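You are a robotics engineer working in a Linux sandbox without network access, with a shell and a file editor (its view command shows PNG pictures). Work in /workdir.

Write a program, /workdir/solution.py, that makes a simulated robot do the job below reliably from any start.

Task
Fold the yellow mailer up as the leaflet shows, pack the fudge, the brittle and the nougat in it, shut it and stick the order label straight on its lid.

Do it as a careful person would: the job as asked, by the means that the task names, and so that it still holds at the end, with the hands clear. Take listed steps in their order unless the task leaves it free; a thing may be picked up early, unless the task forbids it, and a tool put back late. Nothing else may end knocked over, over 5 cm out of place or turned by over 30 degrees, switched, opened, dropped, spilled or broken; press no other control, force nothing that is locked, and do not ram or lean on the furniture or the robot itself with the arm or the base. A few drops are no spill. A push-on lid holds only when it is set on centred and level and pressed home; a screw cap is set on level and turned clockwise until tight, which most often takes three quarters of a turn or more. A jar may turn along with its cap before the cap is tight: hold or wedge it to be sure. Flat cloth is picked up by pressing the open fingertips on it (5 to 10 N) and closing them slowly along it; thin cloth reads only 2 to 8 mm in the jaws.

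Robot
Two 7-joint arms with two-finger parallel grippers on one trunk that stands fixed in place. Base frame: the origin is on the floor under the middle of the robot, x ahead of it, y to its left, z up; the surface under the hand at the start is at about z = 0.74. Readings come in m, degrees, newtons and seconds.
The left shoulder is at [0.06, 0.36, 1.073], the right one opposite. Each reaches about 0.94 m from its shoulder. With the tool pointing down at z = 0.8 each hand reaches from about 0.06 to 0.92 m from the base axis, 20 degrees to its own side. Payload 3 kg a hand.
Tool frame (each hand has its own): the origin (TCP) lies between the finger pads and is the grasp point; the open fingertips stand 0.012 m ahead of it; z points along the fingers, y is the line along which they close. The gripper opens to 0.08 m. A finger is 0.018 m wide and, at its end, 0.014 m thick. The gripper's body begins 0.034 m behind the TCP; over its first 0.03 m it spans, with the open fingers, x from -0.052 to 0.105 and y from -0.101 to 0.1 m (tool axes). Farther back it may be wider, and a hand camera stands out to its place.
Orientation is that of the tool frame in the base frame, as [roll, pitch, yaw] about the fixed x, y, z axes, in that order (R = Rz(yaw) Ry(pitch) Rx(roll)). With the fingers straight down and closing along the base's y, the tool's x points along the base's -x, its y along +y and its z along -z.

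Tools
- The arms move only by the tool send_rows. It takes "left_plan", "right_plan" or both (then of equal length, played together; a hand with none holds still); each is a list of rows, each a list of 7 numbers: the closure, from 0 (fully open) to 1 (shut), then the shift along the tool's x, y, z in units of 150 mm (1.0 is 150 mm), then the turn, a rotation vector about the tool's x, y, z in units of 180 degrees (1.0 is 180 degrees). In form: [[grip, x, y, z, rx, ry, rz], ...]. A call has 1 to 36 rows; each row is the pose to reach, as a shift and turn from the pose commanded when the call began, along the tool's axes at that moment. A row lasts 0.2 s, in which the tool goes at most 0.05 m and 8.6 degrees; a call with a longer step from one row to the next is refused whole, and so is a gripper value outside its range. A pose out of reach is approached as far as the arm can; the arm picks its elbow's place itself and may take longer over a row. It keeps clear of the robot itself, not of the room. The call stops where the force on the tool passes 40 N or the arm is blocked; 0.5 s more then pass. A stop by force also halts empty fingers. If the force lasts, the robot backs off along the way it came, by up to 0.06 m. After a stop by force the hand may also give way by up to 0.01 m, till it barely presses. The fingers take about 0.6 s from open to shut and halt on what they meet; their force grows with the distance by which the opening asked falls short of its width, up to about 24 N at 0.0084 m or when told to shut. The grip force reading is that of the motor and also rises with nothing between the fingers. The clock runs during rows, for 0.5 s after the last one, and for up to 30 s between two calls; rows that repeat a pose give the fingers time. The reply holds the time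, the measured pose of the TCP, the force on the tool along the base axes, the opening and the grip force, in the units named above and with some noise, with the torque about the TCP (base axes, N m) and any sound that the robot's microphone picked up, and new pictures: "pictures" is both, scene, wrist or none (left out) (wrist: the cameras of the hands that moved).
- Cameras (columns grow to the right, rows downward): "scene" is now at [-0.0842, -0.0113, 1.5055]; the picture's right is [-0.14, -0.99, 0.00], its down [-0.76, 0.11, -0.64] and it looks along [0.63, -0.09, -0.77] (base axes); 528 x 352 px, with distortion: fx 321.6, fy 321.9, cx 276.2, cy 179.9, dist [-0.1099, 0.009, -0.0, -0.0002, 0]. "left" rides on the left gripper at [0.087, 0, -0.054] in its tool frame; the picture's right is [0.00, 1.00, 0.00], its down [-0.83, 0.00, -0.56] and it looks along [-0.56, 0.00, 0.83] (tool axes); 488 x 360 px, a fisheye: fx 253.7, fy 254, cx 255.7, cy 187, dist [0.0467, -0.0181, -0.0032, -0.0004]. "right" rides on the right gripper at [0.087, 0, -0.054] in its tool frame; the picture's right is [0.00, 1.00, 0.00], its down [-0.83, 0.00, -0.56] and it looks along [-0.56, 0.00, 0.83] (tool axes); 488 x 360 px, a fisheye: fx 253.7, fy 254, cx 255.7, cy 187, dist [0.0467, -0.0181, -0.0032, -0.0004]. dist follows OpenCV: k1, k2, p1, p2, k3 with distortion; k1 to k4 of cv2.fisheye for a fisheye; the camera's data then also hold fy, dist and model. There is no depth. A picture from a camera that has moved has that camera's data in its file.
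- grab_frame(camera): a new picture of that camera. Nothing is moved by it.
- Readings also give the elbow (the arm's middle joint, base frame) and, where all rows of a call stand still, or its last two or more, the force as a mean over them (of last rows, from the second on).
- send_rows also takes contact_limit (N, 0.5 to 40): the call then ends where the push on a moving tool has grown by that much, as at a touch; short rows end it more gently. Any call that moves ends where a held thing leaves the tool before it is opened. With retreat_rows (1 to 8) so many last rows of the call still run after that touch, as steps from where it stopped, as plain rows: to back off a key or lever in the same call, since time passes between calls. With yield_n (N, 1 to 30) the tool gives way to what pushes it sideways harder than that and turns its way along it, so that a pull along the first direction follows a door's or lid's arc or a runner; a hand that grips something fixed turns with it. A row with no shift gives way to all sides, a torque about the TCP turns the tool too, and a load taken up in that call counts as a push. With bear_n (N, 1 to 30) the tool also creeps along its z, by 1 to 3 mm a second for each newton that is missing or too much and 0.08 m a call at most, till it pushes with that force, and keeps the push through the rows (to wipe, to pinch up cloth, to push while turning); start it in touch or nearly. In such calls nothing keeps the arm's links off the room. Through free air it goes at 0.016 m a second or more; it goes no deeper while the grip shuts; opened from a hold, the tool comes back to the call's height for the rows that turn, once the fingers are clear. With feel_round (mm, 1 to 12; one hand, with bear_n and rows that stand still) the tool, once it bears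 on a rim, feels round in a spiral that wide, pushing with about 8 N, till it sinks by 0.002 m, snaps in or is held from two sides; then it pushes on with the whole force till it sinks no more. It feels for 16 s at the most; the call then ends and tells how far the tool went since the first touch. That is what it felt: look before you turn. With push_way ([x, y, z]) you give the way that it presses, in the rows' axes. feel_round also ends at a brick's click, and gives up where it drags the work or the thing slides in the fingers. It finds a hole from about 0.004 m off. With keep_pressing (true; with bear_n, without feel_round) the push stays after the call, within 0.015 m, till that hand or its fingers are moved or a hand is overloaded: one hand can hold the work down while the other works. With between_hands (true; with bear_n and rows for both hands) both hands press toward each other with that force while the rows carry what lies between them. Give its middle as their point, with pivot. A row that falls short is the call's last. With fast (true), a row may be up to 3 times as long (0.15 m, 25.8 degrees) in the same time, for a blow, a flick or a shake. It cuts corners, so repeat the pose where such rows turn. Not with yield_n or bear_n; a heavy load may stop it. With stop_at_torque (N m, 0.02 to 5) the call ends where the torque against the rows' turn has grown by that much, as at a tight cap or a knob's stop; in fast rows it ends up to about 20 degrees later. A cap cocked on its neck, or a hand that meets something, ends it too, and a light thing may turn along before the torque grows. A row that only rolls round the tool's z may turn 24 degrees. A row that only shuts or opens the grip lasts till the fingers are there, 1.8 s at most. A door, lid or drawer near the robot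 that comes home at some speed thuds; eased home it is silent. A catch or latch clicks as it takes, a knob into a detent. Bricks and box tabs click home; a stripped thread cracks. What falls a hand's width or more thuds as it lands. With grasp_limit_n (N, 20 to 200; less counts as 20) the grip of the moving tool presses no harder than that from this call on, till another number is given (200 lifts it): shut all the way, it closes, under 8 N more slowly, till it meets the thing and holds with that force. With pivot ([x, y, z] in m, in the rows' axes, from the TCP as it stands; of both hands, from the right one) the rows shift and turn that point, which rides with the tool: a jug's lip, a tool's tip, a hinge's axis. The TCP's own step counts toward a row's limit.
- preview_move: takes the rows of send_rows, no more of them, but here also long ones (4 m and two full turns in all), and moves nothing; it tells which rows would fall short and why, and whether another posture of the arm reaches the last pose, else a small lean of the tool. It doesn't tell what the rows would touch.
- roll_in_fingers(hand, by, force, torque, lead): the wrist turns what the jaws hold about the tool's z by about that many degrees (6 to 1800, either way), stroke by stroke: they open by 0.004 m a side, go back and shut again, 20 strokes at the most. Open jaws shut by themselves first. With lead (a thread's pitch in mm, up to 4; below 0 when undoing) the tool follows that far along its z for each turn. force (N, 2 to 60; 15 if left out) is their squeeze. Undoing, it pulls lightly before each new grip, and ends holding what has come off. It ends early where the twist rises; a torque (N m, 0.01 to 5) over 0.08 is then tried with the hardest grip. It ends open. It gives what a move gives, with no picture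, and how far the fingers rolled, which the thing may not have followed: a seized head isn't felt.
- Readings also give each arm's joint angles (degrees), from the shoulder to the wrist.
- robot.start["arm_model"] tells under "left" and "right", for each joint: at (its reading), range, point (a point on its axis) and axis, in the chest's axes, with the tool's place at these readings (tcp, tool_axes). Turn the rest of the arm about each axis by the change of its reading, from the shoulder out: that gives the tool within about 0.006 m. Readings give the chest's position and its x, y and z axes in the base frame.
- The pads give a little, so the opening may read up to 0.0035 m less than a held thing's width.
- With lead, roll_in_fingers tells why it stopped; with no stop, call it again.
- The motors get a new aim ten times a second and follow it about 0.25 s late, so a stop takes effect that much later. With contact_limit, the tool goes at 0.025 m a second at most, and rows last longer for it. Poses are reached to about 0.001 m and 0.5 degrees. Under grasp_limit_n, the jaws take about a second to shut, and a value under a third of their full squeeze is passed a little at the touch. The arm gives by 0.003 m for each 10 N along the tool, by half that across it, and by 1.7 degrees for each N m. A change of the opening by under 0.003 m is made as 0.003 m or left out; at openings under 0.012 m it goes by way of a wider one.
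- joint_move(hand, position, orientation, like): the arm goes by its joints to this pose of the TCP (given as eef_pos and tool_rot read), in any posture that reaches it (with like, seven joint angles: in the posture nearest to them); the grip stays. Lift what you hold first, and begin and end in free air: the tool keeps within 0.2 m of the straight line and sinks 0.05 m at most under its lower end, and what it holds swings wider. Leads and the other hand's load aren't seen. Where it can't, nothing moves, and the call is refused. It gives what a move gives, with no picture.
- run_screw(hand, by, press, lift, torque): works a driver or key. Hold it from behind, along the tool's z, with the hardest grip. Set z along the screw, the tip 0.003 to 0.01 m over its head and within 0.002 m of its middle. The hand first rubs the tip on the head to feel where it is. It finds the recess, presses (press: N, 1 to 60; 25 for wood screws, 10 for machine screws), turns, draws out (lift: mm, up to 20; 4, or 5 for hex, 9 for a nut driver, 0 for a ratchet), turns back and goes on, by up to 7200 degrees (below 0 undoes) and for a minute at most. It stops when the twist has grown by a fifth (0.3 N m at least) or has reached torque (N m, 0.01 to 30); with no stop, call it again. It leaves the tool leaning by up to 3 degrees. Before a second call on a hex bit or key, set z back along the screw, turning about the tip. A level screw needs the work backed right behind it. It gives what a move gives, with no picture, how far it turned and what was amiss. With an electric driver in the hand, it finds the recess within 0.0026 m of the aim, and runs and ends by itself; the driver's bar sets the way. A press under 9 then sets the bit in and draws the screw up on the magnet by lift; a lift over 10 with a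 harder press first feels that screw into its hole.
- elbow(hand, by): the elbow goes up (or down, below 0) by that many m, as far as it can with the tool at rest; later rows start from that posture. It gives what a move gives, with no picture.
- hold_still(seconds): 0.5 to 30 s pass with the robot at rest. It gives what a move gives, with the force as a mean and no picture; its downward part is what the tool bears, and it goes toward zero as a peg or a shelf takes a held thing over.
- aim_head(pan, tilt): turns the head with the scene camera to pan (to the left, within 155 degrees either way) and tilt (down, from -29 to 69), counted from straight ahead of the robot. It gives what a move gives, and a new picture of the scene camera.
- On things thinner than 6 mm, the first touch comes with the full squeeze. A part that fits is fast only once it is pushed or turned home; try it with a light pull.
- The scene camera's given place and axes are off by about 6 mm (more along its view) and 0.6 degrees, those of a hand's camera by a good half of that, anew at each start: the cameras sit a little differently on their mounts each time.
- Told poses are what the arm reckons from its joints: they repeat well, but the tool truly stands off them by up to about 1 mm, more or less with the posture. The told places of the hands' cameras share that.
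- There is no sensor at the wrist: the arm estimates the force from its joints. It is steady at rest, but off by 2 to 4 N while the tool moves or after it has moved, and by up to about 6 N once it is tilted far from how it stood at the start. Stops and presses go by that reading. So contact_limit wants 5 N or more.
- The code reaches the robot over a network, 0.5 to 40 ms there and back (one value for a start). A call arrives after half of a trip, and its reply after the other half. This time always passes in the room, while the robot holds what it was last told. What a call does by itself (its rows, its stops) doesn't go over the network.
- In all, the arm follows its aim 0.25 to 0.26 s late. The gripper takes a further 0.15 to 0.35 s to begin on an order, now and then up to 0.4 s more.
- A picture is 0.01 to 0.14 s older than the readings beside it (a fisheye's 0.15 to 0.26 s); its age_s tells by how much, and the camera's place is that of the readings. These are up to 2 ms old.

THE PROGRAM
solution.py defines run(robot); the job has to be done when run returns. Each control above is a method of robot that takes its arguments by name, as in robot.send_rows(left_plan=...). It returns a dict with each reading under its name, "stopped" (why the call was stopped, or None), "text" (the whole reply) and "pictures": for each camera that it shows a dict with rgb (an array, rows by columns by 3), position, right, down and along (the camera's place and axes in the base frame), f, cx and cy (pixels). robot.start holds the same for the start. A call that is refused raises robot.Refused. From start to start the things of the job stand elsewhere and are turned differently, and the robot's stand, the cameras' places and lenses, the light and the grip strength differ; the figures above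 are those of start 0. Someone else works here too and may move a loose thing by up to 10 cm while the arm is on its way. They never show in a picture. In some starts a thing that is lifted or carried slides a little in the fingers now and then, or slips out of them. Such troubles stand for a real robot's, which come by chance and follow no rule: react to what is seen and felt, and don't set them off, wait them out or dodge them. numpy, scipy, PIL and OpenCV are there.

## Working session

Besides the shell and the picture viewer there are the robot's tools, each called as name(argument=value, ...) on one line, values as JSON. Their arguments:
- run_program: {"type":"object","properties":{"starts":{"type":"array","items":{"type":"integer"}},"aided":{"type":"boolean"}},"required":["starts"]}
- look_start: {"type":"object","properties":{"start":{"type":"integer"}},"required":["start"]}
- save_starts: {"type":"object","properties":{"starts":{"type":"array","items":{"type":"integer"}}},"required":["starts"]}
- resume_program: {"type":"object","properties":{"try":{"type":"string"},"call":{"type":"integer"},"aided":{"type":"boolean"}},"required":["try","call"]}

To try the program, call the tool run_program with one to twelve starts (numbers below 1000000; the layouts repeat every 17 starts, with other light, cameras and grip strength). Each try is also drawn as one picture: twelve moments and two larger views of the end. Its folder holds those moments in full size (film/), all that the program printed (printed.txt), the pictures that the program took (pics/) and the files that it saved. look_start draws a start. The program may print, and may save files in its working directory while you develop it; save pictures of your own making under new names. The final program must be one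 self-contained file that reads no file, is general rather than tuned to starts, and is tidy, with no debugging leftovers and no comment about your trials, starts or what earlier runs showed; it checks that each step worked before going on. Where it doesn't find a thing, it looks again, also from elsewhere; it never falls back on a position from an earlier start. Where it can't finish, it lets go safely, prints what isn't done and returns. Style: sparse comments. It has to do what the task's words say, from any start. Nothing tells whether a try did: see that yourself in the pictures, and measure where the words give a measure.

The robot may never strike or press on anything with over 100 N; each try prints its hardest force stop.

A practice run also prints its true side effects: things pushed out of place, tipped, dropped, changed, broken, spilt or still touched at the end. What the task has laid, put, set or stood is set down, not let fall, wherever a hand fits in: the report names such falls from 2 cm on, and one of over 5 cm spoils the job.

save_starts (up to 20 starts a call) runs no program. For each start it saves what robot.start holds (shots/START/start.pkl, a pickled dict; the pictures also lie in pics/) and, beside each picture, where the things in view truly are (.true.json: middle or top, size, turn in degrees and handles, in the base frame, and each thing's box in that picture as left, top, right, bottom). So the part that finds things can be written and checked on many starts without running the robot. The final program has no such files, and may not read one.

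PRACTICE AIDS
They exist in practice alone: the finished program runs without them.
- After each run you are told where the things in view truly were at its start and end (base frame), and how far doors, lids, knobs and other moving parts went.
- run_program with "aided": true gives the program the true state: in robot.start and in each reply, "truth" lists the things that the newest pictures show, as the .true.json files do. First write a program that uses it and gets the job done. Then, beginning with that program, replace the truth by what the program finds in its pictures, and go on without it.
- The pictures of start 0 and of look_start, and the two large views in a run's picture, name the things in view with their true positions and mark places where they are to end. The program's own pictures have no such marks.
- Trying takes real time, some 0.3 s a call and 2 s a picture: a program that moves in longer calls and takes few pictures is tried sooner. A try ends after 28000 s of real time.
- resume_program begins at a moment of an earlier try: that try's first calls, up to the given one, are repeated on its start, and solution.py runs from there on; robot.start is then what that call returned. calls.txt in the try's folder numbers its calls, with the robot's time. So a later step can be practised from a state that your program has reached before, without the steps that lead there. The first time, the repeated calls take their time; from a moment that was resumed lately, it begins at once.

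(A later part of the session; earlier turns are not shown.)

```bash
cd /workdir; cat dev/sim.py; cat dev/t0.py
```

```text
"""Rough local stand-in for the robot and the mailer (development only)."""
import numpy as np, mujoco, pickle, cv2, copy
from scipy.spatial.transform import Rotation as Rot
from PIL import Image
S0=pickle.load(open('/workdir/shots/0/start.pkl','rb')); AM=S0['arm_model']
T=1.4
def V(a): return ' '.join(f'{x/1000:.5f}' for x in np.ravel(a))
def fk(h,q):
    a=AM[h]; R=np.eye(3); t=np.array([0,0,1.073]); P=[]; A=[]
    for i in range(7):
        p=np.array(a['point'][i]); ax=np.array(a['axis'][i]); ax=ax/np.linalg.norm(ax)
        P.append(R@p+t); A.append(R@ax)
        r=cv2.Rodrigues(ax*np.radians(q[i]-a['at'][i]))[0]; t=t+R@(p-r@p); R=R@r
    return R@np.array(a['tcp'])+t,R@np.array(a['tool_axes']).T,np.array(P),np.array(A)
def ik(h,q,p,R,n=2):
    lim=np.array(AM[h]['range'])
    for _ in range(n):
        p0,R0,P,A=fk(h,q); e=np.r_[p-p0,0.3*cv2.Rodrigues(R@R0.T)[0].ravel()]
        J=np.vstack([np.cross(A,p0-P).T,0.3*A.T]); Ji=J.T@np.linalg.inv(J@J.T+1e-5*np.eye(6))
        z=np.zeros(7); z[2]=-0.01*np.radians(q[2]); z+=0.1*np.radians(np.maximum(0,lim[:,0]+15-q)-np.maximum(0,q-lim[:,1]+15))
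        q=np.clip(q+np.clip(np.degrees(Ji@e+z-Ji@(J@z)),-8,8),lim[:,0],lim[:,1])
    return q,np.linalg.norm(e)
def caps(h,q):
    p,R,P,A=fk(h,q); z=R[:,2]; w=P[5]; f=-A[4]*np.sign(A[4]@(P[3]-w))*-1
    f=(P[3]-w); f=A[4]*np.sign(A[4]@f); s=A[5]*(1 if h=='left' else 1)*SIDE
    return [(P[0],P[2],65),(P[3]-A[3]*.05,P[3]+A[3]*.05,62),(w+f*.33,w+f*.21,58),(w+f*.2+s*.07,w+s*.085,32),(w-s*.01,w+s*.06,50),(w,p-z*.207,50),(p-z*.21,p-z*.135,47)]
SIDE=1
def prism(name,pts): return f'<mesh name="{name}" vertex="{V([[x,y,z] for x,y in pts for z in (-T,T)])}"/>'
EAR=[(95,61),(145,61),(149,65),(149,99),(124,114),(95,115.5)]
WING=[(87,120),(100,123),(112,132),(125,150),(135,168),(135,207),(87,224)]
FLAP=[(-81,232.7),(81,232.7),(81,266),(75,279),(62,285.5),(-62,285.5),(-75,279),(-81,266)]
def rect(u0,u1,v0,v1): return [(u0,v0),(u1,v0),(u1,v1),(u0,v1)]
def mir(P,su,sv): return [(su*u,sv*v) for u,v in P]
def panels():
    D={'floor':(None,None,None,rect(-98.3,98.3,-58.9,58.9),0),
       'front wall':('floor',(0,-58.9),(-1,0),rect(-94.9,94.9,-117.3,-58.9),190),
       'back wall':('floor',(0,58.9),(1,0),rect(-94.9,94.9,58.9,118.4),190),
       'lid':('back wall',(0,118.4),(1,0),rect(-87,87,118.4,232.7),174),
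       'tuck flap':('lid',(0,232.7),(1,0),FLAP,162)}
    for n,s in (('left',-1),('right',1)):
        ax=(0,-s)
        D[n+' front ear']=('front wall',(s*94.9,-89),ax,mir(EAR,s,-1),55)
        D[n+' back ear']=('back wall',(s*94.9,89),ax,mir(EAR,s,1),55)
        D[n+' lid wing']=('lid',(s*87,174),ax,mir(WING,s,1),104)
        D[n+' outer wall']=('floor',(s*98.3,0),ax,mir(rect(98.3,157.4,-60,60),s,1),120)
        D[n+' wall top']=(n+' outer wall',(s*157.4,0),ax,mir(rect(157.4,164.1,-56,56),s,1),112)
        D[n+' inner wall']=(n+' wall top',(s*164.1,0),ax,mir([(164.1,-56),(220.5,-53),(220.5,53),(164.1,56)],s,1),112)
    return D
D=panels()
def hand_xml(h,ct,ca):
    g=f'contype="{ct}" conaffinity="{ca}"'; x=''
    for s,n in ((1,'a'),(-1,'b')):
        x+=f'''<body name="{h}{n}" gravcomp="1"><joint name="{h}{n}" type="slide" axis="0 {s} 0" range="0 0.04" damping="60" armature="0.1"/>
        <geom name="{h}.tip{n}" type="box" size="{V([8.75,7.25,9.25])}" pos="{V([0,s*7.25,2.75])}" {g} rgba=".15 .15 .15 1" mass=".02"/>
        <geom name="{h}.diag{n}" type="box" size="{V([8.75,3.5,11.75])}" pos="{V([0,s*15.9,-14.15])}" euler="{s*30} 0 0" {g} mass=".01"/>
        <geom name="{h}.mount{n}" type="box" size="{V([11,7.5,10])}" pos="{V([0,s*18.5,-31.5])}" {g} mass=".01"/></body>'''
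    return f'''<body name="{h}" gravcomp="1"><inertial pos="0 0 0" mass="2" diaginertia=".02 .02 .02"/>
    {''.join(f'<joint name="{h}{i}" type="slide" axis="{a}" stiffness="{k}" damping="150"/>' for i,(a,k) in enumerate((("1 0 0",6000),("0 1 0",6000),("0 0 1",3300))))}
    <joint name="{h}r" type="ball" stiffness="34" damping="1.0"/>
    <geom name="{h}.body" type="mesh" mesh="body" {g}/><geom name="{h}.box" type="box" size="{V([16,18,27])}" pos="{V([-36,0,-72])}" {g} rgba=".2 .2 .2 1"/>
    <geom name="{h}.cam" type="box" size="{V([19,21,20])}" pos="{V([86,0,-55])}" {g} rgba=".2 .2 .2 1"/><geom name="{h}.bracket" type="box" size="{V([25,10,10])}" pos="{V([50,0,-80])}" {g} rgba=".2 .2 .2 1"/>{x}</body>'''
def build(centre,yaw,edge,sweets,feeder):
    def body(n):
        par,piv,ax,P,L=D[n]
        j='<freejoint name="floor"/>' if par is None else f'<joint name="{n}" pos="{V([*piv,0])}" axis="{ax[0]} {ax[1]} 0" range="-25 {92 if "top" in n or "inner" in n else 141}" damping="{L*2e-5}" armature="2e-5" frictionloss="{L*1.2e-5}" solreflimit=".004 1" solimplimit=".99 .999 .001"/>'
        at=f'pos="{centre[0]} {centre[1]} {0.74+T/1000}" euler="0 0 {yaw}"' if par is None else ''
        return f'<body name="{n}" {at}>{j}<geom name="{n}" type="mesh" mesh="{n}" density="170" rgba=".9 .7 .1 1" contype="1" conaffinity="15"/>'+''.join(body(k) for k in D if D[k][0]==n)+'</body>'
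    hull=[[sx*x,sy*y,z] for x,y,z in ((15,100,-34),(26,100,-50),(31,97,-75),(31,90,-100)) for sx in(1,-1) for sy in (1,-1)]
    arms=''.join(f'<body name="{h}c{i}" mocap="true"><geom name="{h}.arm{i}" type="capsule" size="{c[2]/1000} {np.linalg.norm(c[0]-c[1])/2}" contype="0" conaffinity="1" rgba=".85 .85 .9 1" group="{1 if i>2 else 2}"/></body>' for h in('left','right') for i,c in enumerate(caps(h,AM[h]['at'])))
    sw=''.join(f'<body name="{n}" pos="{p[0]} {p[1]} .7486" euler="0 0 {p[2]}"><freejoint/><geom name="{n}" type="box" size="{V([L/2,20,8.5])}" mass=".04" rgba="{c} 1" contype="1" conaffinity="15"/></body>' for (n,L,c),p in zip((('fudge',74,'.6 .1 .1'),('brittle',70,'.9 .4 .1'),('nougat',66,'.1 .5 .2')),sweets))
    ex=''.join(f'<exclude body1="{s} outer wall" body2="{s} inner wall"/><exclude body1="floor" body2="{s} inner wall"/><exclude body1="floor" body2="{s} wall top"/>' for s in('left','right'))
    eq=''.join(f'<joint joint1="{s} wall top" joint2="{s} inner wall" solref=".004 1" solimp=".99 .999 .001"/><joint joint1="{s}a" joint2="{s}b" solref=".004 1" solimp=".99 .999 .001"/>' for s in('left','right'))
    ac=''.join(f'<position name="{h}{n}" joint="{h}{n}" kp="5700" forcerange="-24 24"/>' for h in('left','right') for n in 'ab')
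    return f'''<mujoco><option timestep=".001" integrator="implicitfast" cone="elliptic" impratio="30"><flag multiccd="enable"/></option>
    <default><geom solref=".003 1" solimp=".995 .9995 .001" friction=".6" rgba=".8 .8 .8 1"/></default>
    <asset>{''.join(prism(n,D[n][3]) for n in D)}<mesh name="body" vertex="{V(hull)}"/></asset>
    <worldbody><geom name="table" type="box" size=".38 .7 .02" pos="{edge+.38} 0 .72" rgba=".3 .45 .65 1" contype="8" conaffinity="7"/>
    <geom name="feeder" type="box" size=".06 .059 .0375" pos="{feeder[0]} {feeder[1]} .7775" euler="0 0 {feeder[2]}" rgba=".1 .1 .1 1" contype="8" conaffinity="7"/>
    {body('floor')}{sw}{hand_xml('left',2,13)}{hand_xml('right',4,11)}{arms}</worldbody><contact>{ex}</contact><equality>{eq}</equality><actuator>{ac}</actuator></mujoco>'''
class Refused(Exception): pass
class Mock:
    Refused=Refused
    def __init__(s,centre=(0.55,0.1),yaw=180,edge=0.33,sweets=((.45,.55,90),(.55,.55,90),(.65,.55,90)),feeder=(0.6,-0.45,-90),angles={},verbose=True):
        s.m=m=mujoco.MjModel.from_xml_string(build(centre,yaw,edge,sweets,feeder)); s.d=mujoco.MjData(m); s.verbose=verbose
        s.J=[n for n in D if n!='floor']; s.jid=np.array([m.joint(n).id for n in s.J]); s.adr=m.jnt_qposadr[s.jid]
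        s.k0=np.array([D[n][4] for n in s.J])*2.8e-3; s.mx=np.zeros(len(s.J)); s.rest=s.mx.copy(); s.lock={}
        for n,(a,mx) in angles.items():
            i=s.J.index(n); s.d.qpos[s.adr[i]]=np.radians(a); s.mx[i]=mx; s.rest[i]=max(0,.62*(mx-12))
        s.q={h:np.array(AM[h]['at'],float) for h in('left','right')}; s.cmd={}; s.g={h:0. for h in s.q}; s.gn=dict(s.g); s.shots=[]
        for h in s.q:
            p,R=fk(h,s.q[h])[:2]; s.cmd[h]=(p,Rot.from_matrix(R).as_matrix()); s.aim(h,*s.cmd[h]); a=m.joint(h+'0').qposadr[0]
            s.d.qpos[a:a+7]=m.qpos_spring[a:a+7]; s.d.qpos[a+7:a+9]=.04
        s.touch={}; s.gap=(9,''); s.ikerr=0; s.run(.3); s.start=s.reply()
    def aim(s,h,p,R,arm=True):
        a=s.m.joint(h+'0').qposadr[0]; s.m.qpos_spring[a:a+3]=p; s.m.qpos_spring[a+3:a+7]=Rot.from_matrix(R).as_quat()[[3,0,1,2]]
        if arm:
            s.q[h],e=ik(h,s.q[h],p,R); s.ikerr=max(getattr(s,'ikerr',0),e)
            for i,(a,b,r) in enumerate(caps(h,s.q[h])):
                k=s.m.body(f'{h}c{i}').mocapid[0]; s.d.mocap_pos[k]=(a+b)/2; mujoco.mju_quatZ2Vec(s.d.mocap_quat[k],a-b)
    def tick(s):
        m,d=s.m,s.d; th=np.degrees(d.qpos[s.adr]); s.mx=np.maximum(s.mx,th); tg=.65*(th-12)
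        s.rest=np.maximum(np.maximum(s.rest,.8*tg),s.rest+(tg-s.rest)*.01/1.8)
        m.jnt_stiffness[s.jid]=s.k0*np.clip(1-(s.mx-20)/75,.22,1); m.qpos_spring[s.adr]=np.radians(s.rest)
        for n in('left','right'):
            I=[s.J.index(n+k) for k in(' outer wall',' wall top',' inner wall')]
            if np.all(np.abs(th[I]-90)<4): s.lock[n]=1
            if n in s.lock: m.jnt_stiffness[s.jid[I]]=8; m.qpos_spring[s.adr[I]]=np.pi/2; m.dof_damping[m.jnt_dofadr[s.jid[I]]]=.05
            s.gn[n]+=np.clip(s.g[n]-s.gn[n],-.017,.017)
            for f in 'ab': d.actuator(n+f).ctrl=.04*(1-s.gn[n])-(.005 if s.gn[n]>.999 else 0)
        mujoco.mj_step(m,d,10)
    def look(s):
        m,d=s.m,s.d; f=np.zeros(6); F={h:np.zeros(3) for h in s.q}
        for i in range(d.ncon):
            a,b=m.geom(d.contact.geom1[i]).name,m.geom(d.contact.geom2[i]).name
            if '.' in a or '.' in b:
                mujoco.mj_contactForce(m,d,i,f); w=d.contact.frame[i].reshape(3,3).T@f[:3]
                for n,sg in((a,-1),(b,1)):
                    if '.' in n and 'arm' not in n: F[n.split('.')[0]]+=sg*w
                if '.' not in a: a,b=b,a
                k=a[0].upper()+a[a.index('.'):]+'>'+b; s.touch[k]=max(s.touch.get(k,0),f[0])
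        s.F=F; return max(np.linalg.norm(x) for x in F.values())
    def clearance(s):
        for a in('body','box','cam','arm2','arm3','arm4','arm5','arm6'):
            for b in('body','box','cam','arm2','arm3','arm4','arm5','arm6'):
                x=mujoco.mj_geomDistance(s.m,s.d,s.m.geom('left.'+a).id,s.m.geom('right.'+b).id,.06,None)
                if x<s.gap[0]: s.gap=(x,a+'/'+b)
    def run(s,t):
        for _ in range(int(t*100)): s.tick()
        s.look()
    def pose(s,h): return s.d.body(h).xpos.copy(),s.d.body(h).xmat.reshape(3,3).copy()
    def reply(s,stopped=None):
        r={'stopped':stopped,'text':'','time_s':round(s.d.time,1),'pictures':{}}
        for h in s.q:
            p,R=s.pose(h); gap=s.d.joint(h+'a').qpos[0]*2
            r.update({h+'_eef_pos':p.tolist(),h+'_tool_rot':Rot.from_matrix(R).as_euler('xyz',degrees=True).tolist(),h+'_contact_force':s.F[h].tolist(),h+'_finger_gap':round(gap,4),h+'_grip_force':abs(s.d.actuator(h+'a').force[0]),h+'_joint angles':np.round(s.q[h]).tolist()})
        def th(n,name):
            b=s.d.body(n); R=b.xmat.reshape(3,3)
            return {'name':name,'centre':np.round(b.xpos,4).tolist(),'yaw':round(np.degrees(np.arctan2(R[1,0],R[0,0])),1),'tilt':round(np.degrees(np.arccos(min(1,R[2,2]))))}
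        r['truth']=[th('floor','yellow mailer')]+[th(n,n) for n in('fudge','brittle','nougat')]+[{'name':'yellow mailer '+n,'now':round(np.degrees(s.d.qpos[a]),1)} for n,a in zip(s.J,s.adr)]
        return r
    def notes(s):
        t=' '.join(f'{k}:{v:.1f}' for k,v in s.touch.items() if '.tip' not in k or 'table' in k or 'feeder' in k or v>8)
        if s.gap[0]<.03: t+=f' GAP {s.gap[0]*1000:.0f} {s.gap[1]}'
        if s.ikerr>.004: t+=f' IK {s.ikerr*1000:.0f}'
        s.touch={}; s.gap=(9,''); s.ikerr=0; return t
    def send_rows(s,left_plan=None,right_plan=None,fast=False,**kw):
        P={}
        for h,rows in(('left',left_plan),('right',right_plan)):
            if rows:
                p,R=s.cmd[h]; P[h]=[(p,R,s.g[h])]+[(p+R@np.array(r[1:4])*.15,R@Rot.from_rotvec(np.array(r[4:])*np.pi).as_matrix(),r[0]) for r in rows]
        n=len(next(iter(P.values())))-1; stopped=None
        for i in range(n):
            dr={h:cv2.Rodrigues(P[h][i][1].T@P[h][i+1][1])[0] for h in P}
            for h in P:
                if np.linalg.norm(P[h][i][0]-P[h][i+1][0])>.0501*(3 if fast else 1) or np.linalg.norm(dr[h])>.1505*(3 if fast else 1) and np.linalg.norm(dr[h][:2])>1e-3: raise Refused('long row')
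            for k in range(1,21):
                for h in P:
                    s.g[h]=P[h][i][2] if k<20 else P[h][i+1][2]
                    s.cmd[h]=(P[h][i][0]+(P[h][i+1][0]-P[h][i][0])*k/20,P[h][i][1]@cv2.Rodrigues(dr[h]*k/20)[0]); s.aim(h,*s.cmd[h],arm=k%4==0)
                s.tick()
                if k%4==0 and s.look()>40: stopped='force'; break
            s.clearance()
            if stopped: break
        if stopped:
            for h in s.q: s.cmd[h]=s.pose(h); s.aim(h,*s.cmd[h])
        s.run(.5); return s.reply(stopped)
    def hold_still(s,seconds): s.run(seconds); return s.reply()
    def preview_move(s,**k): return {'text':'every row is in reach'}
    def shot(s,tag='',az=-60,el=25,dist=.75,at=(0,0,.05),size=(400,300),arms=False):
        m,d=s.m,s.d; R=d.body('floor').xmat.reshape(3,3); a=np.arctan2(R[1,0],R[0,0]); c=d.body('floor').xpos+Rot.from_euler('z',a).apply(at); a+=np.radians(az); e=np.radians(el)
        f=-np.array([np.cos(a)*np.cos(e),np.sin(a)*np.cos(e),np.sin(e)]); r=np.cross(f,[0,0,1]); r/=np.linalg.norm(r); dn=np.cross(f,r); W,H=size
        x,y=np.meshgrid((np.arange(W)-W/2)/W*.6,(np.arange(H)-H/2)/W*.6); v=(f+x[...,None]*r+y[...,None]*dn).reshape(-1,3); v/=np.linalg.norm(v,axis=1)[:,None]
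        gid=np.zeros(W*H,np.int32); ds=np.zeros(W*H); nr=np.zeros(W*H*3)
        mujoco.mj_multiRay(m,d,c-f*dist,v.ravel(),np.array([1,1,arms,0,0,0],np.uint8),1,-1,gid,ds,nr,W*H,5.)
        nr=nr.reshape(-1,3); L=-f*.6+dn*-.6+r*.5; sh=.55+.45*np.abs(nr@L/np.linalg.norm(L)); im=np.where(gid[:,None]>=0,m.geom_rgba[gid,:3]*sh[:,None],1).reshape(H,W,3); g=gid.reshape(H,W)
        im[1:][g[1:]!=g[:-1]]*=.45; im[:,1:][g[:,1:]!=g[:,:-1]]*=.45
        im=(im*255).astype(np.uint8).copy(); cv2.putText(im,tag,(4,14),0,.5,(200,0,0),1); s.shots.append(im)
    def sheet(s,path='/workdir/v/a.png',cols=4):
        I=s.shots+[s.shots[0]*0]*(-len(s.shots)%cols); Image.fromarray(np.vstack([np.hstack(I[i:i+cols]) for i in range(0,len(I),cols)])).save(path)
import sys,time; sys.path.insert(0,'/workdir/dev')
from sim import *
r=Mock(); t=time.time(); r.run(1); print(time.time()-t); t=time.time()
r.shot('a',az=0,dist=1.8,at=(0,0,.3),arms=True); print(time.time()-t); r.shot('b',az=90,dist=.8,el=50); r.sheet(cols=2)
for h,q,e in (('left',[29.0,41.2,14.9,111.9,-20.0,29.3,-18.0],[0.4907,-0.0655,0.7552]),('right',[11.3,25.4,2.7,137.7,-4.1,17.1,-86.4],[0.5326,-0.2373,0.773])):
    p,R,_,_=fk(h,q); print(p,e); qq=np.array(AM[h]['at']); p0,R0=fk(h,qq)[:2]
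    print(ik(h,qq,p,R,100))
```

View /workdir/start0/pics/000_scene.png

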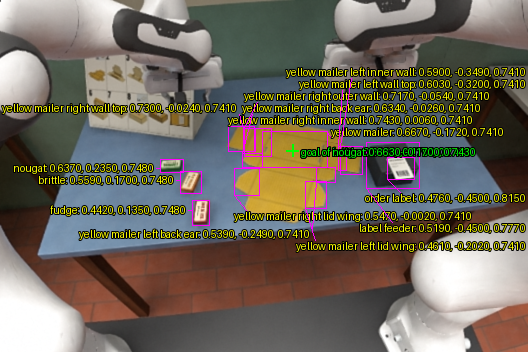

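```bash
cd /workdir; ls pics | head; ls runs/002_start4 runs/002_start4/pics runs/003_start13/pics; cat dev/e16.py; cat dev/e13.py dev/e14.py; cat dev/vis.py; python dev/t0.py
```

```text
runs/002_start4:
pics

runs/002_start4/pics:
000_left.json
000_left.png
000_right.json
000_right.png
000_scene.json
000_scene.png

runs/003_start13/pics:
000_left.json
000_left.png
000_right.json
000_right.png
000_scene.json
000_scene.png
001_left.json
001_left.png
002_left.json
002_left.png
003_left.json
003_left.png
004_left.json
004_left.png
006_left.json
006_left.png
007_left.json
007_left.png
008_left.json
008_left.png
011_right.json
011_right.png
012_right.json
012_right.png
013_right.json
013_right.png
014_right.json
014_right.png
016_scene.json
016_scene.png
def run(robot):
    b=X(robot); b.frame(); P=b.P; rep=b.rep
    yaw=box(b.last)[1]
    if yaw==-76:
        Q=lambda d,h:P(162+d+9,0,h,0); L=60; ax=0; H=lambda h:P(10,0,h,180); key='riw'
    else:
        Q=lambda d,h:P(80,-59-d-14,h,0); L=58.5; ax=1; H=lambda h:P(-40,0,h,180); key='fw'
    b.play({'left':b.path('left',[(*H(100),0.0)]),'right':b.path('right',[(*Q(L+10,100),1.0)])})
    b.go('left',H(10),H(7),H(4),H(2),H(-1),H(-4)); rep('hold')
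    for dep in (1.5,3):
        b.frame()
        b.go('right',Q(L+5,12),Q(L+5,5),Q(L+5,2.5),Q(L+5,1),Q(L+5,0)); rep('down')
        b.go('right',Q(L+5,0.5),Q(L+2.5,0.5),Q(L+1,0.5)); rep('pre')
        b.go('right',Q(L,0.5),Q(L-dep,0.5)); rep('push')
        for h in (2,4,6,9,12,16,20,25,30):
            b.go('right',Q(np.sqrt(L*L-h*h)-dep,h+0.5)); rep('h%d'%h)
        b.go('right',Q(L+5,25))
def run(robot):
    b=X(robot); b.frame(); P=b.P; rep=b.rep
    b.B=b.B@rot([0,0,1],180)
    H=lambda h:P(20,0,h,180)
    def hold():
        b.go('right',H(7),H(4),H(2),H(-1),H(-4)); rep('hold')
    b.play({'right':b.path('right',[(*H(100),0.0)]),'left':b.path('left',[(*P(260,35,150,0),1.0)])}); rep('over')
    good=[]
    for o in ((0,-40,0),(0,-30,0),(90,0,40),(90,0,-40),(-90,0,40),(-90,0,-40),(180,40,0)):
        R=P(0,0,0,*o)[1]; z=b.B.T@R[:,2]
        if z[0]>0: continue
        def Q(u,h,o=o):
            R=P(0,0,0,*o)[1]; L=b.B.T@R
            pt=(9*np.sign(L[2,0]),0,12) if o[1] else (0,14*np.sign(L[2,1]),12)
            return P(u,35,h,*o,pt=pt)
        r=b.pv(o,left=[Q(250,100),Q(235,-12),Q(212,-12),Q(160,70),Q(95,85)])
        if 'every row' in r['text']: good.append(Q)
    if not good: return
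    Q=good[0]
    b.go('right',H(10)); hold()
    b.go('left',Q(250,100),Q(235,10),Q(235,-12),Q(212,-12),pictures='both'); rep('under')
    def C(t):
        o=np.radians(t); return 98+59*np.cos(o)+7*np.cos(1.5*o)+44*np.cos(2*o),59*np.sin(o)+7*np.sin(1.5*o)+44*np.sin(2*o)-max(0,10-t/2.5)
    for tgt in (10,20,30,45):
        b.go('left',*[Q(*C(t)) for t in np.linspace(0,tgt,8)],step=0.01); b.still(0.6); rep('up%d'%tgt)
        b.go('left',*[Q(*C(t)) for t in np.linspace(tgt,0,8)],Q(212,-12),step=0.01); b.still(1); rep('off')
    b.go('left',*[Q(*C(t)) for t in np.linspace(0,45,8)],step=0.01)
    for u in (125,105,90):
        b.go('left',Q(u,85),step=0.01,pictures='both'); b.still(0.6); rep('in%d'%u)
        b.go('left',Q(*C(45)),*[Q(*C(t)) for t in np.linspace(45,10,5)],step=0.01); b.still(1); rep('off')
        b.go('left',*[Q(*C(t)) for t in np.linspace(10,45,5)],step=0.01)
    b.go('left',*[Q(*C(t)) for t in np.linspace(45,10,5)],step=0.01)
    b.still(10); rep('wait')
def run(robot):
    b=X(robot); b.frame(); P=b.P; rep=b.rep
    b.B=b.B@rot([0,0,1],180)
    H=lambda h,u=-75:P(u,0,h,180,pitch=-15,pt=(9,0,12))
    def Q(u,h,p=-30): return P(u,20,h,0,p,0,pt=(-9,0,12))
    b.go('left',Q(225,20)); rep('off49')
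    b.go('right',P(17,0,20,180),H(20),H(7),H(4),H(2),H(-1),H(-3)); rep('hold')
    def C(t,r=48):
        o=np.radians(t); return 98+r*np.cos(o)+1.5*np.sin(o),1.4+r*np.sin(o)-1.5*np.cos(o)
    def A(): return angs(b.last).get('low',0)
    def W(t):
        o=np.radians(t); r=85; return Q(98+r*np.cos(o),r*np.sin(o),-40)
    b.go('left',Q(215,25,-40),W(20),step=0.02)
    for tgt in (60,80,100,120,140):
        b.go('left',*[W(t) for t in np.arange(max(20,A()-10),tgt+1,10)],W(tgt),step=0.02,pictures='both'); b.still(0.6); rep('up%d'%tgt)
        b.go('left',*[W(t) for t in np.arange(tgt,max(15,tgt-85),-10)],step=0.02); rep('off'); b.still(3); rep('off')
    b.still(20); rep('wait')
import numpy as np, cv2, json
from PIL import Image
def load(p):
    c=json.load(open(p[:-4]+'.json')); c['rgb']=np.array(Image.open(p).convert('RGB')); return c
def project(c,P):
    d=np.asarray(P,float)-np.array(c['position']); x=d@np.array(c['right']); y=d@np.array(c['down']); z=d@np.array(c['along']); k=c['dist']
    if c['model']=='fisheye':
        r=np.hypot(x,y)+1e-12; t=np.arctan2(r,z); td=t*(1+k[0]*t**2+k[1]*t**4+k[2]*t**6+k[3]*t**8)
        u,v=x/r*td,y/r*td; bad=t>1.25
    else:
        a,b=x/z,y/z; r2=a*a+b*b; s=1+k[0]*r2+k[1]*r2**2+k[4]*r2**3
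        u=a*s+2*k[2]*a*b+k[3]*(r2+2*a*a); v=b*s+k[2]*(r2+2*b*b)+2*k[3]*a*b; bad=(z<=0)|(r2>2)
    return np.stack([np.where(bad,-99,c['f']*u+c['cx']),np.where(bad,-99,c['fy']*v+c['cy'])],-1)
def rect(c,o,yaw,ur,vr,z,res):
    a=np.radians(yaw); U=np.array([np.cos(a),np.sin(a),0]); V=np.array([-np.sin(a),np.cos(a),0])
    u=np.arange(ur[0],ur[1],res); v=np.arange(vr[1],vr[0],-res)
    P=np.array([o[0],o[1],z])+u[None,:,None]*U+v[:,None,None]*V
    q=project(c,P).astype(np.float32)
    return cv2.remap(c['rgb'],q[...,0],q[...,1],cv2.INTER_CUBIC)
def grid(im,ur,vr,res,st=0.02):
    im=im.copy(); ov=im.copy()
    for u in np.arange(np.ceil(ur[0]/st)*st,ur[1],st):
        x=int(round((u-ur[0])/res)); cv2.line(ov,(x,0),(x,im.shape[0]),(255,255,255),1); cv2.putText(im,f'{u*1000:.0f}',(x-10,12),0,0.4,(255,255,255)); cv2.putText(ov,f'{u*1000:.0f}',(x-10,12),0,0.4,(255,255,255))
    for v in np.arange(np.ceil(vr[0]/st)*st,vr[1],st):
        y=int(round((vr[1]-v)/res)); cv2.line(ov,(0,y),(im.shape[1],y),(255,255,255),1); cv2.putText(im,f'{v*1000:.0f}',(0,y),0,0.4,(255,255,255)); cv2.putText(ov,f'{v*1000:.0f}',(0,y),0,0.4,(255,255,255))
    return cv2.addWeighted(im,0.75,ov,0.25,0)
0.17326927185058594
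0.05700039863586426
[ 0.49037823 -0.06568199  0.75480234] [0.4907, -0.0655, 0.7552]
(array([ 26.90755751,  41.63203753,  16.93770786, 111.72313419,
       -22.68191424,  29.7852929 , -16.26413306]), np.float64(9.813704670770283e-08))
[ 0.5321864  -0.23664495  0.77261675] [0.5326, -0.2373, 0.773]
(array([-10.53183363,  27.74883757,  20.77054137, 136.35779089,
       -29.16590149,  19.94177056, -68.33289008]), np.float64(6.70068703271808e-08))
```

View /workdir/v/a.png

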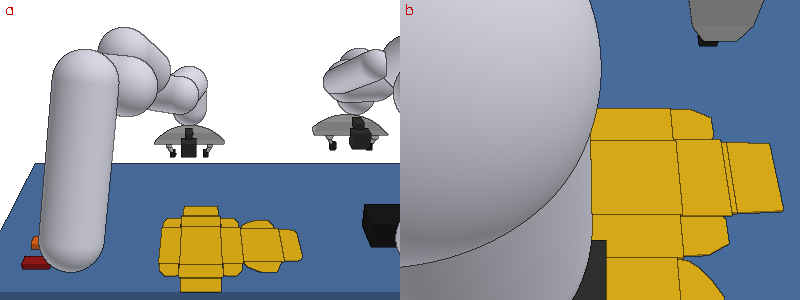

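View /workdir/v/all.png

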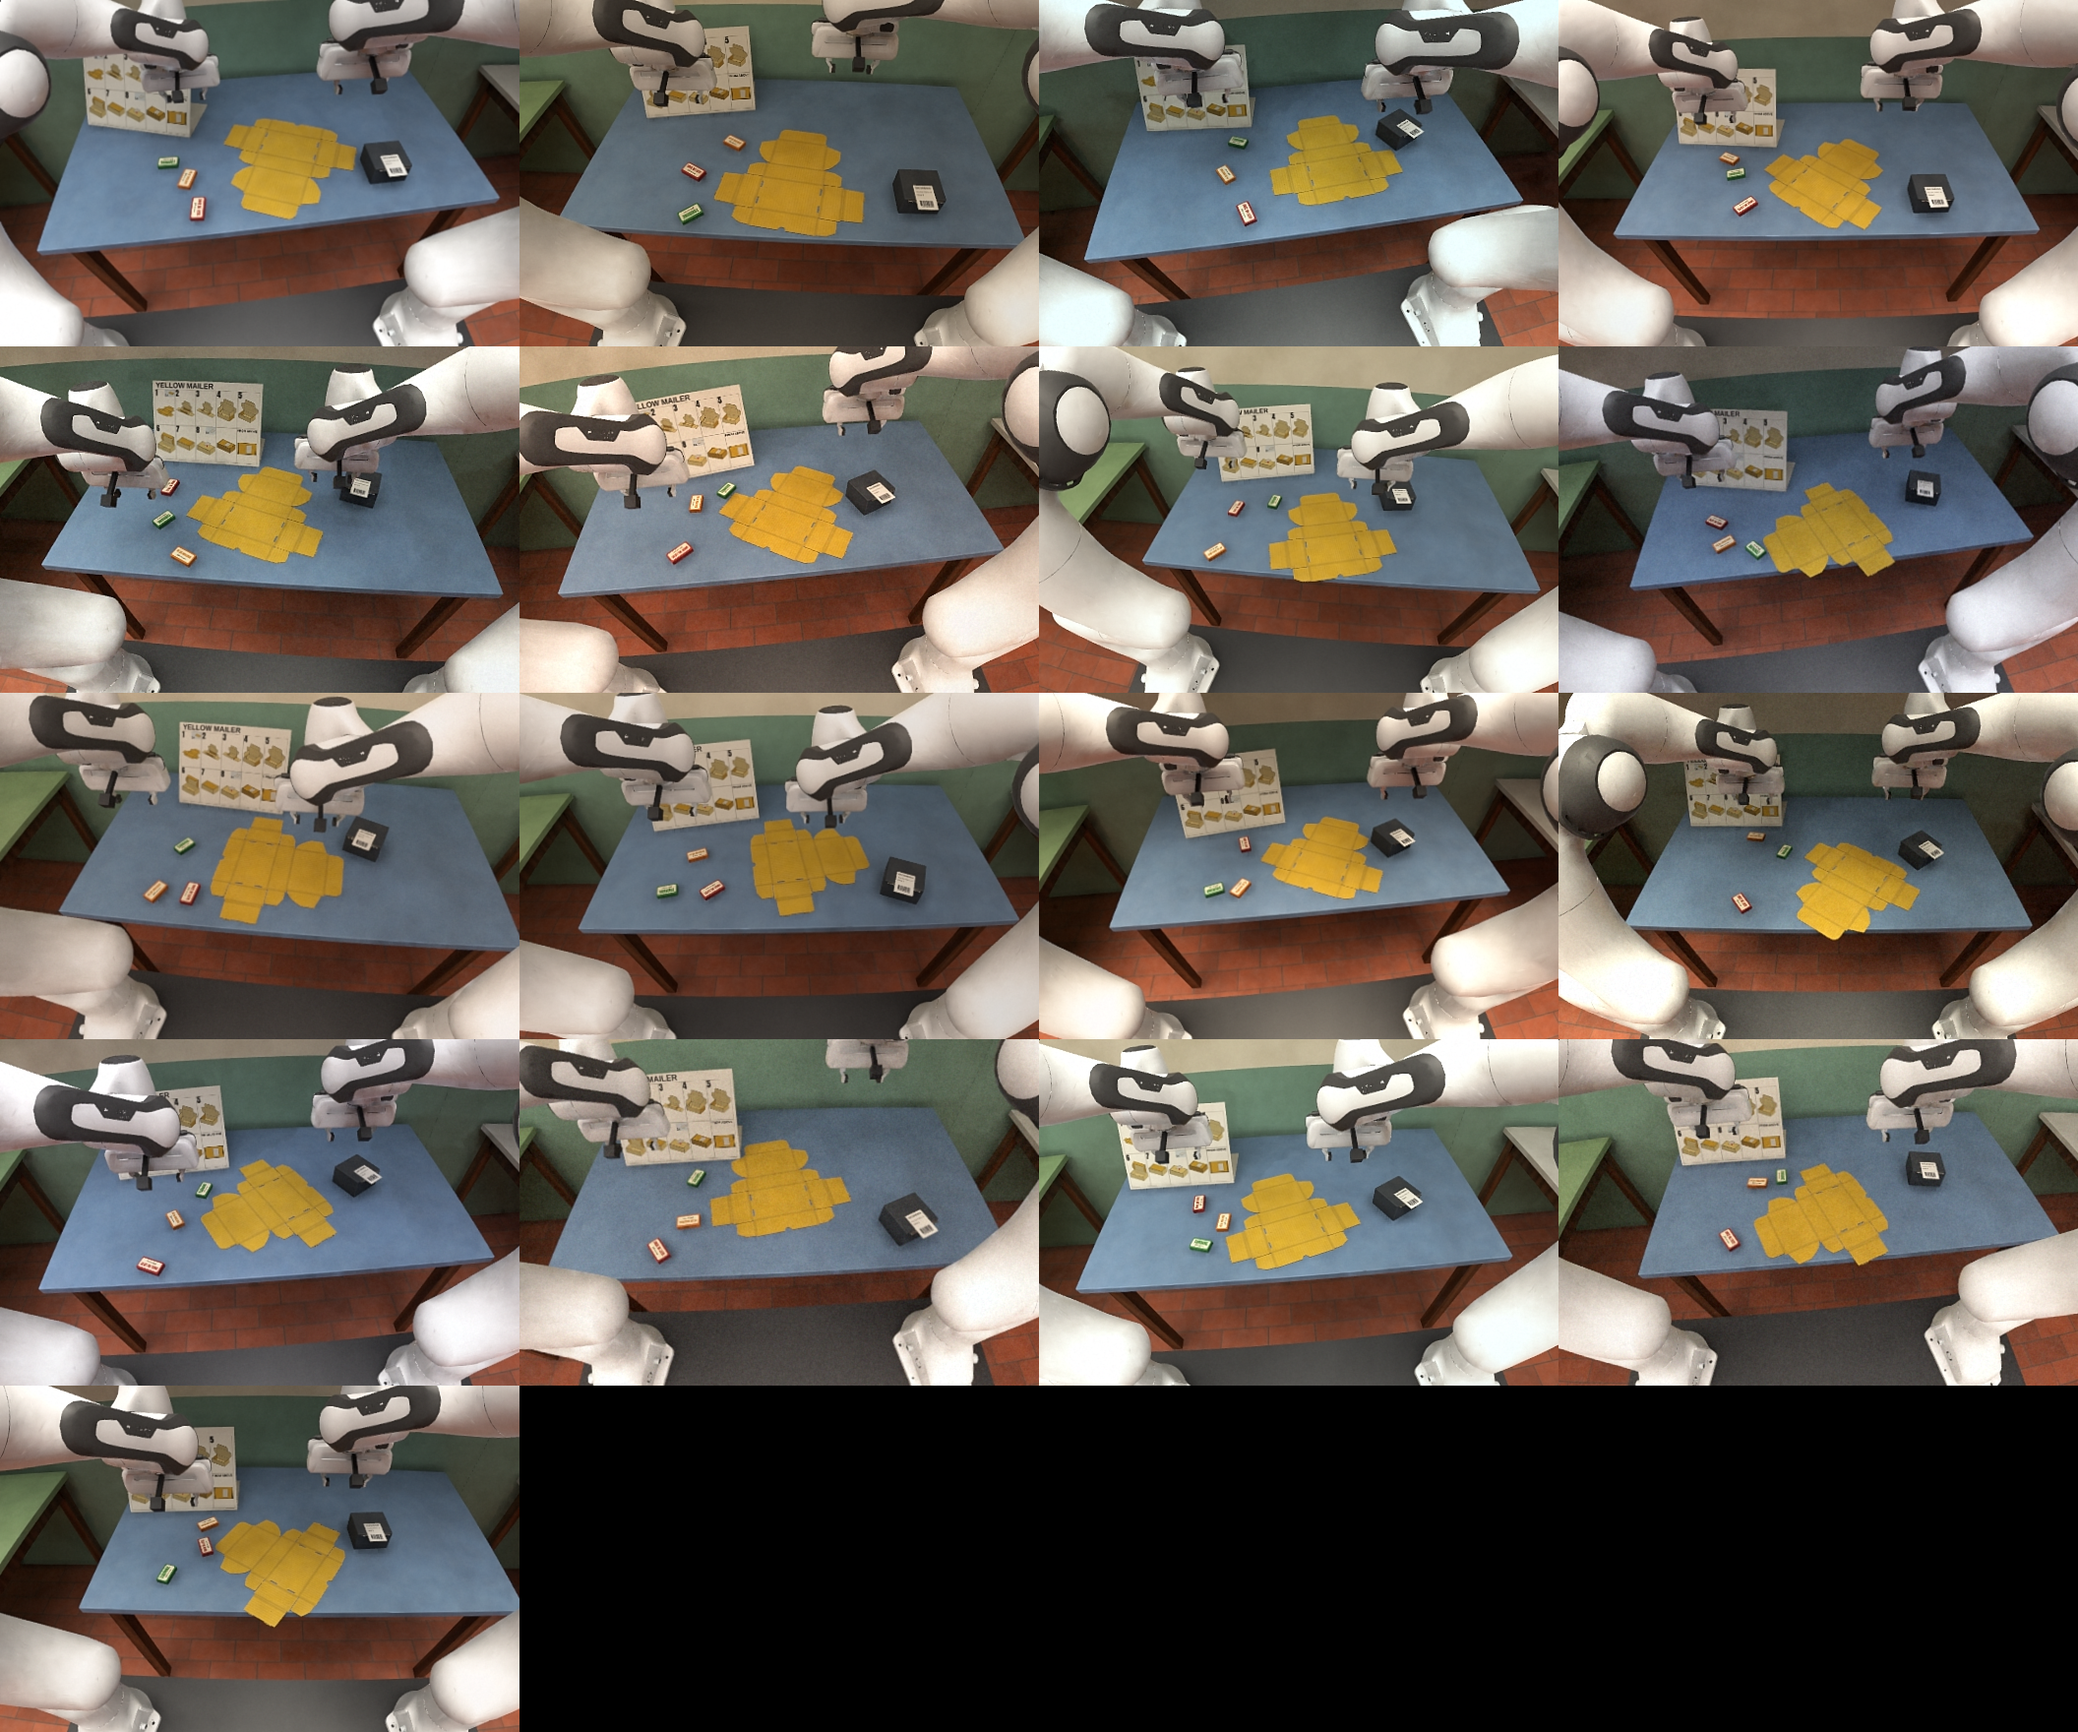

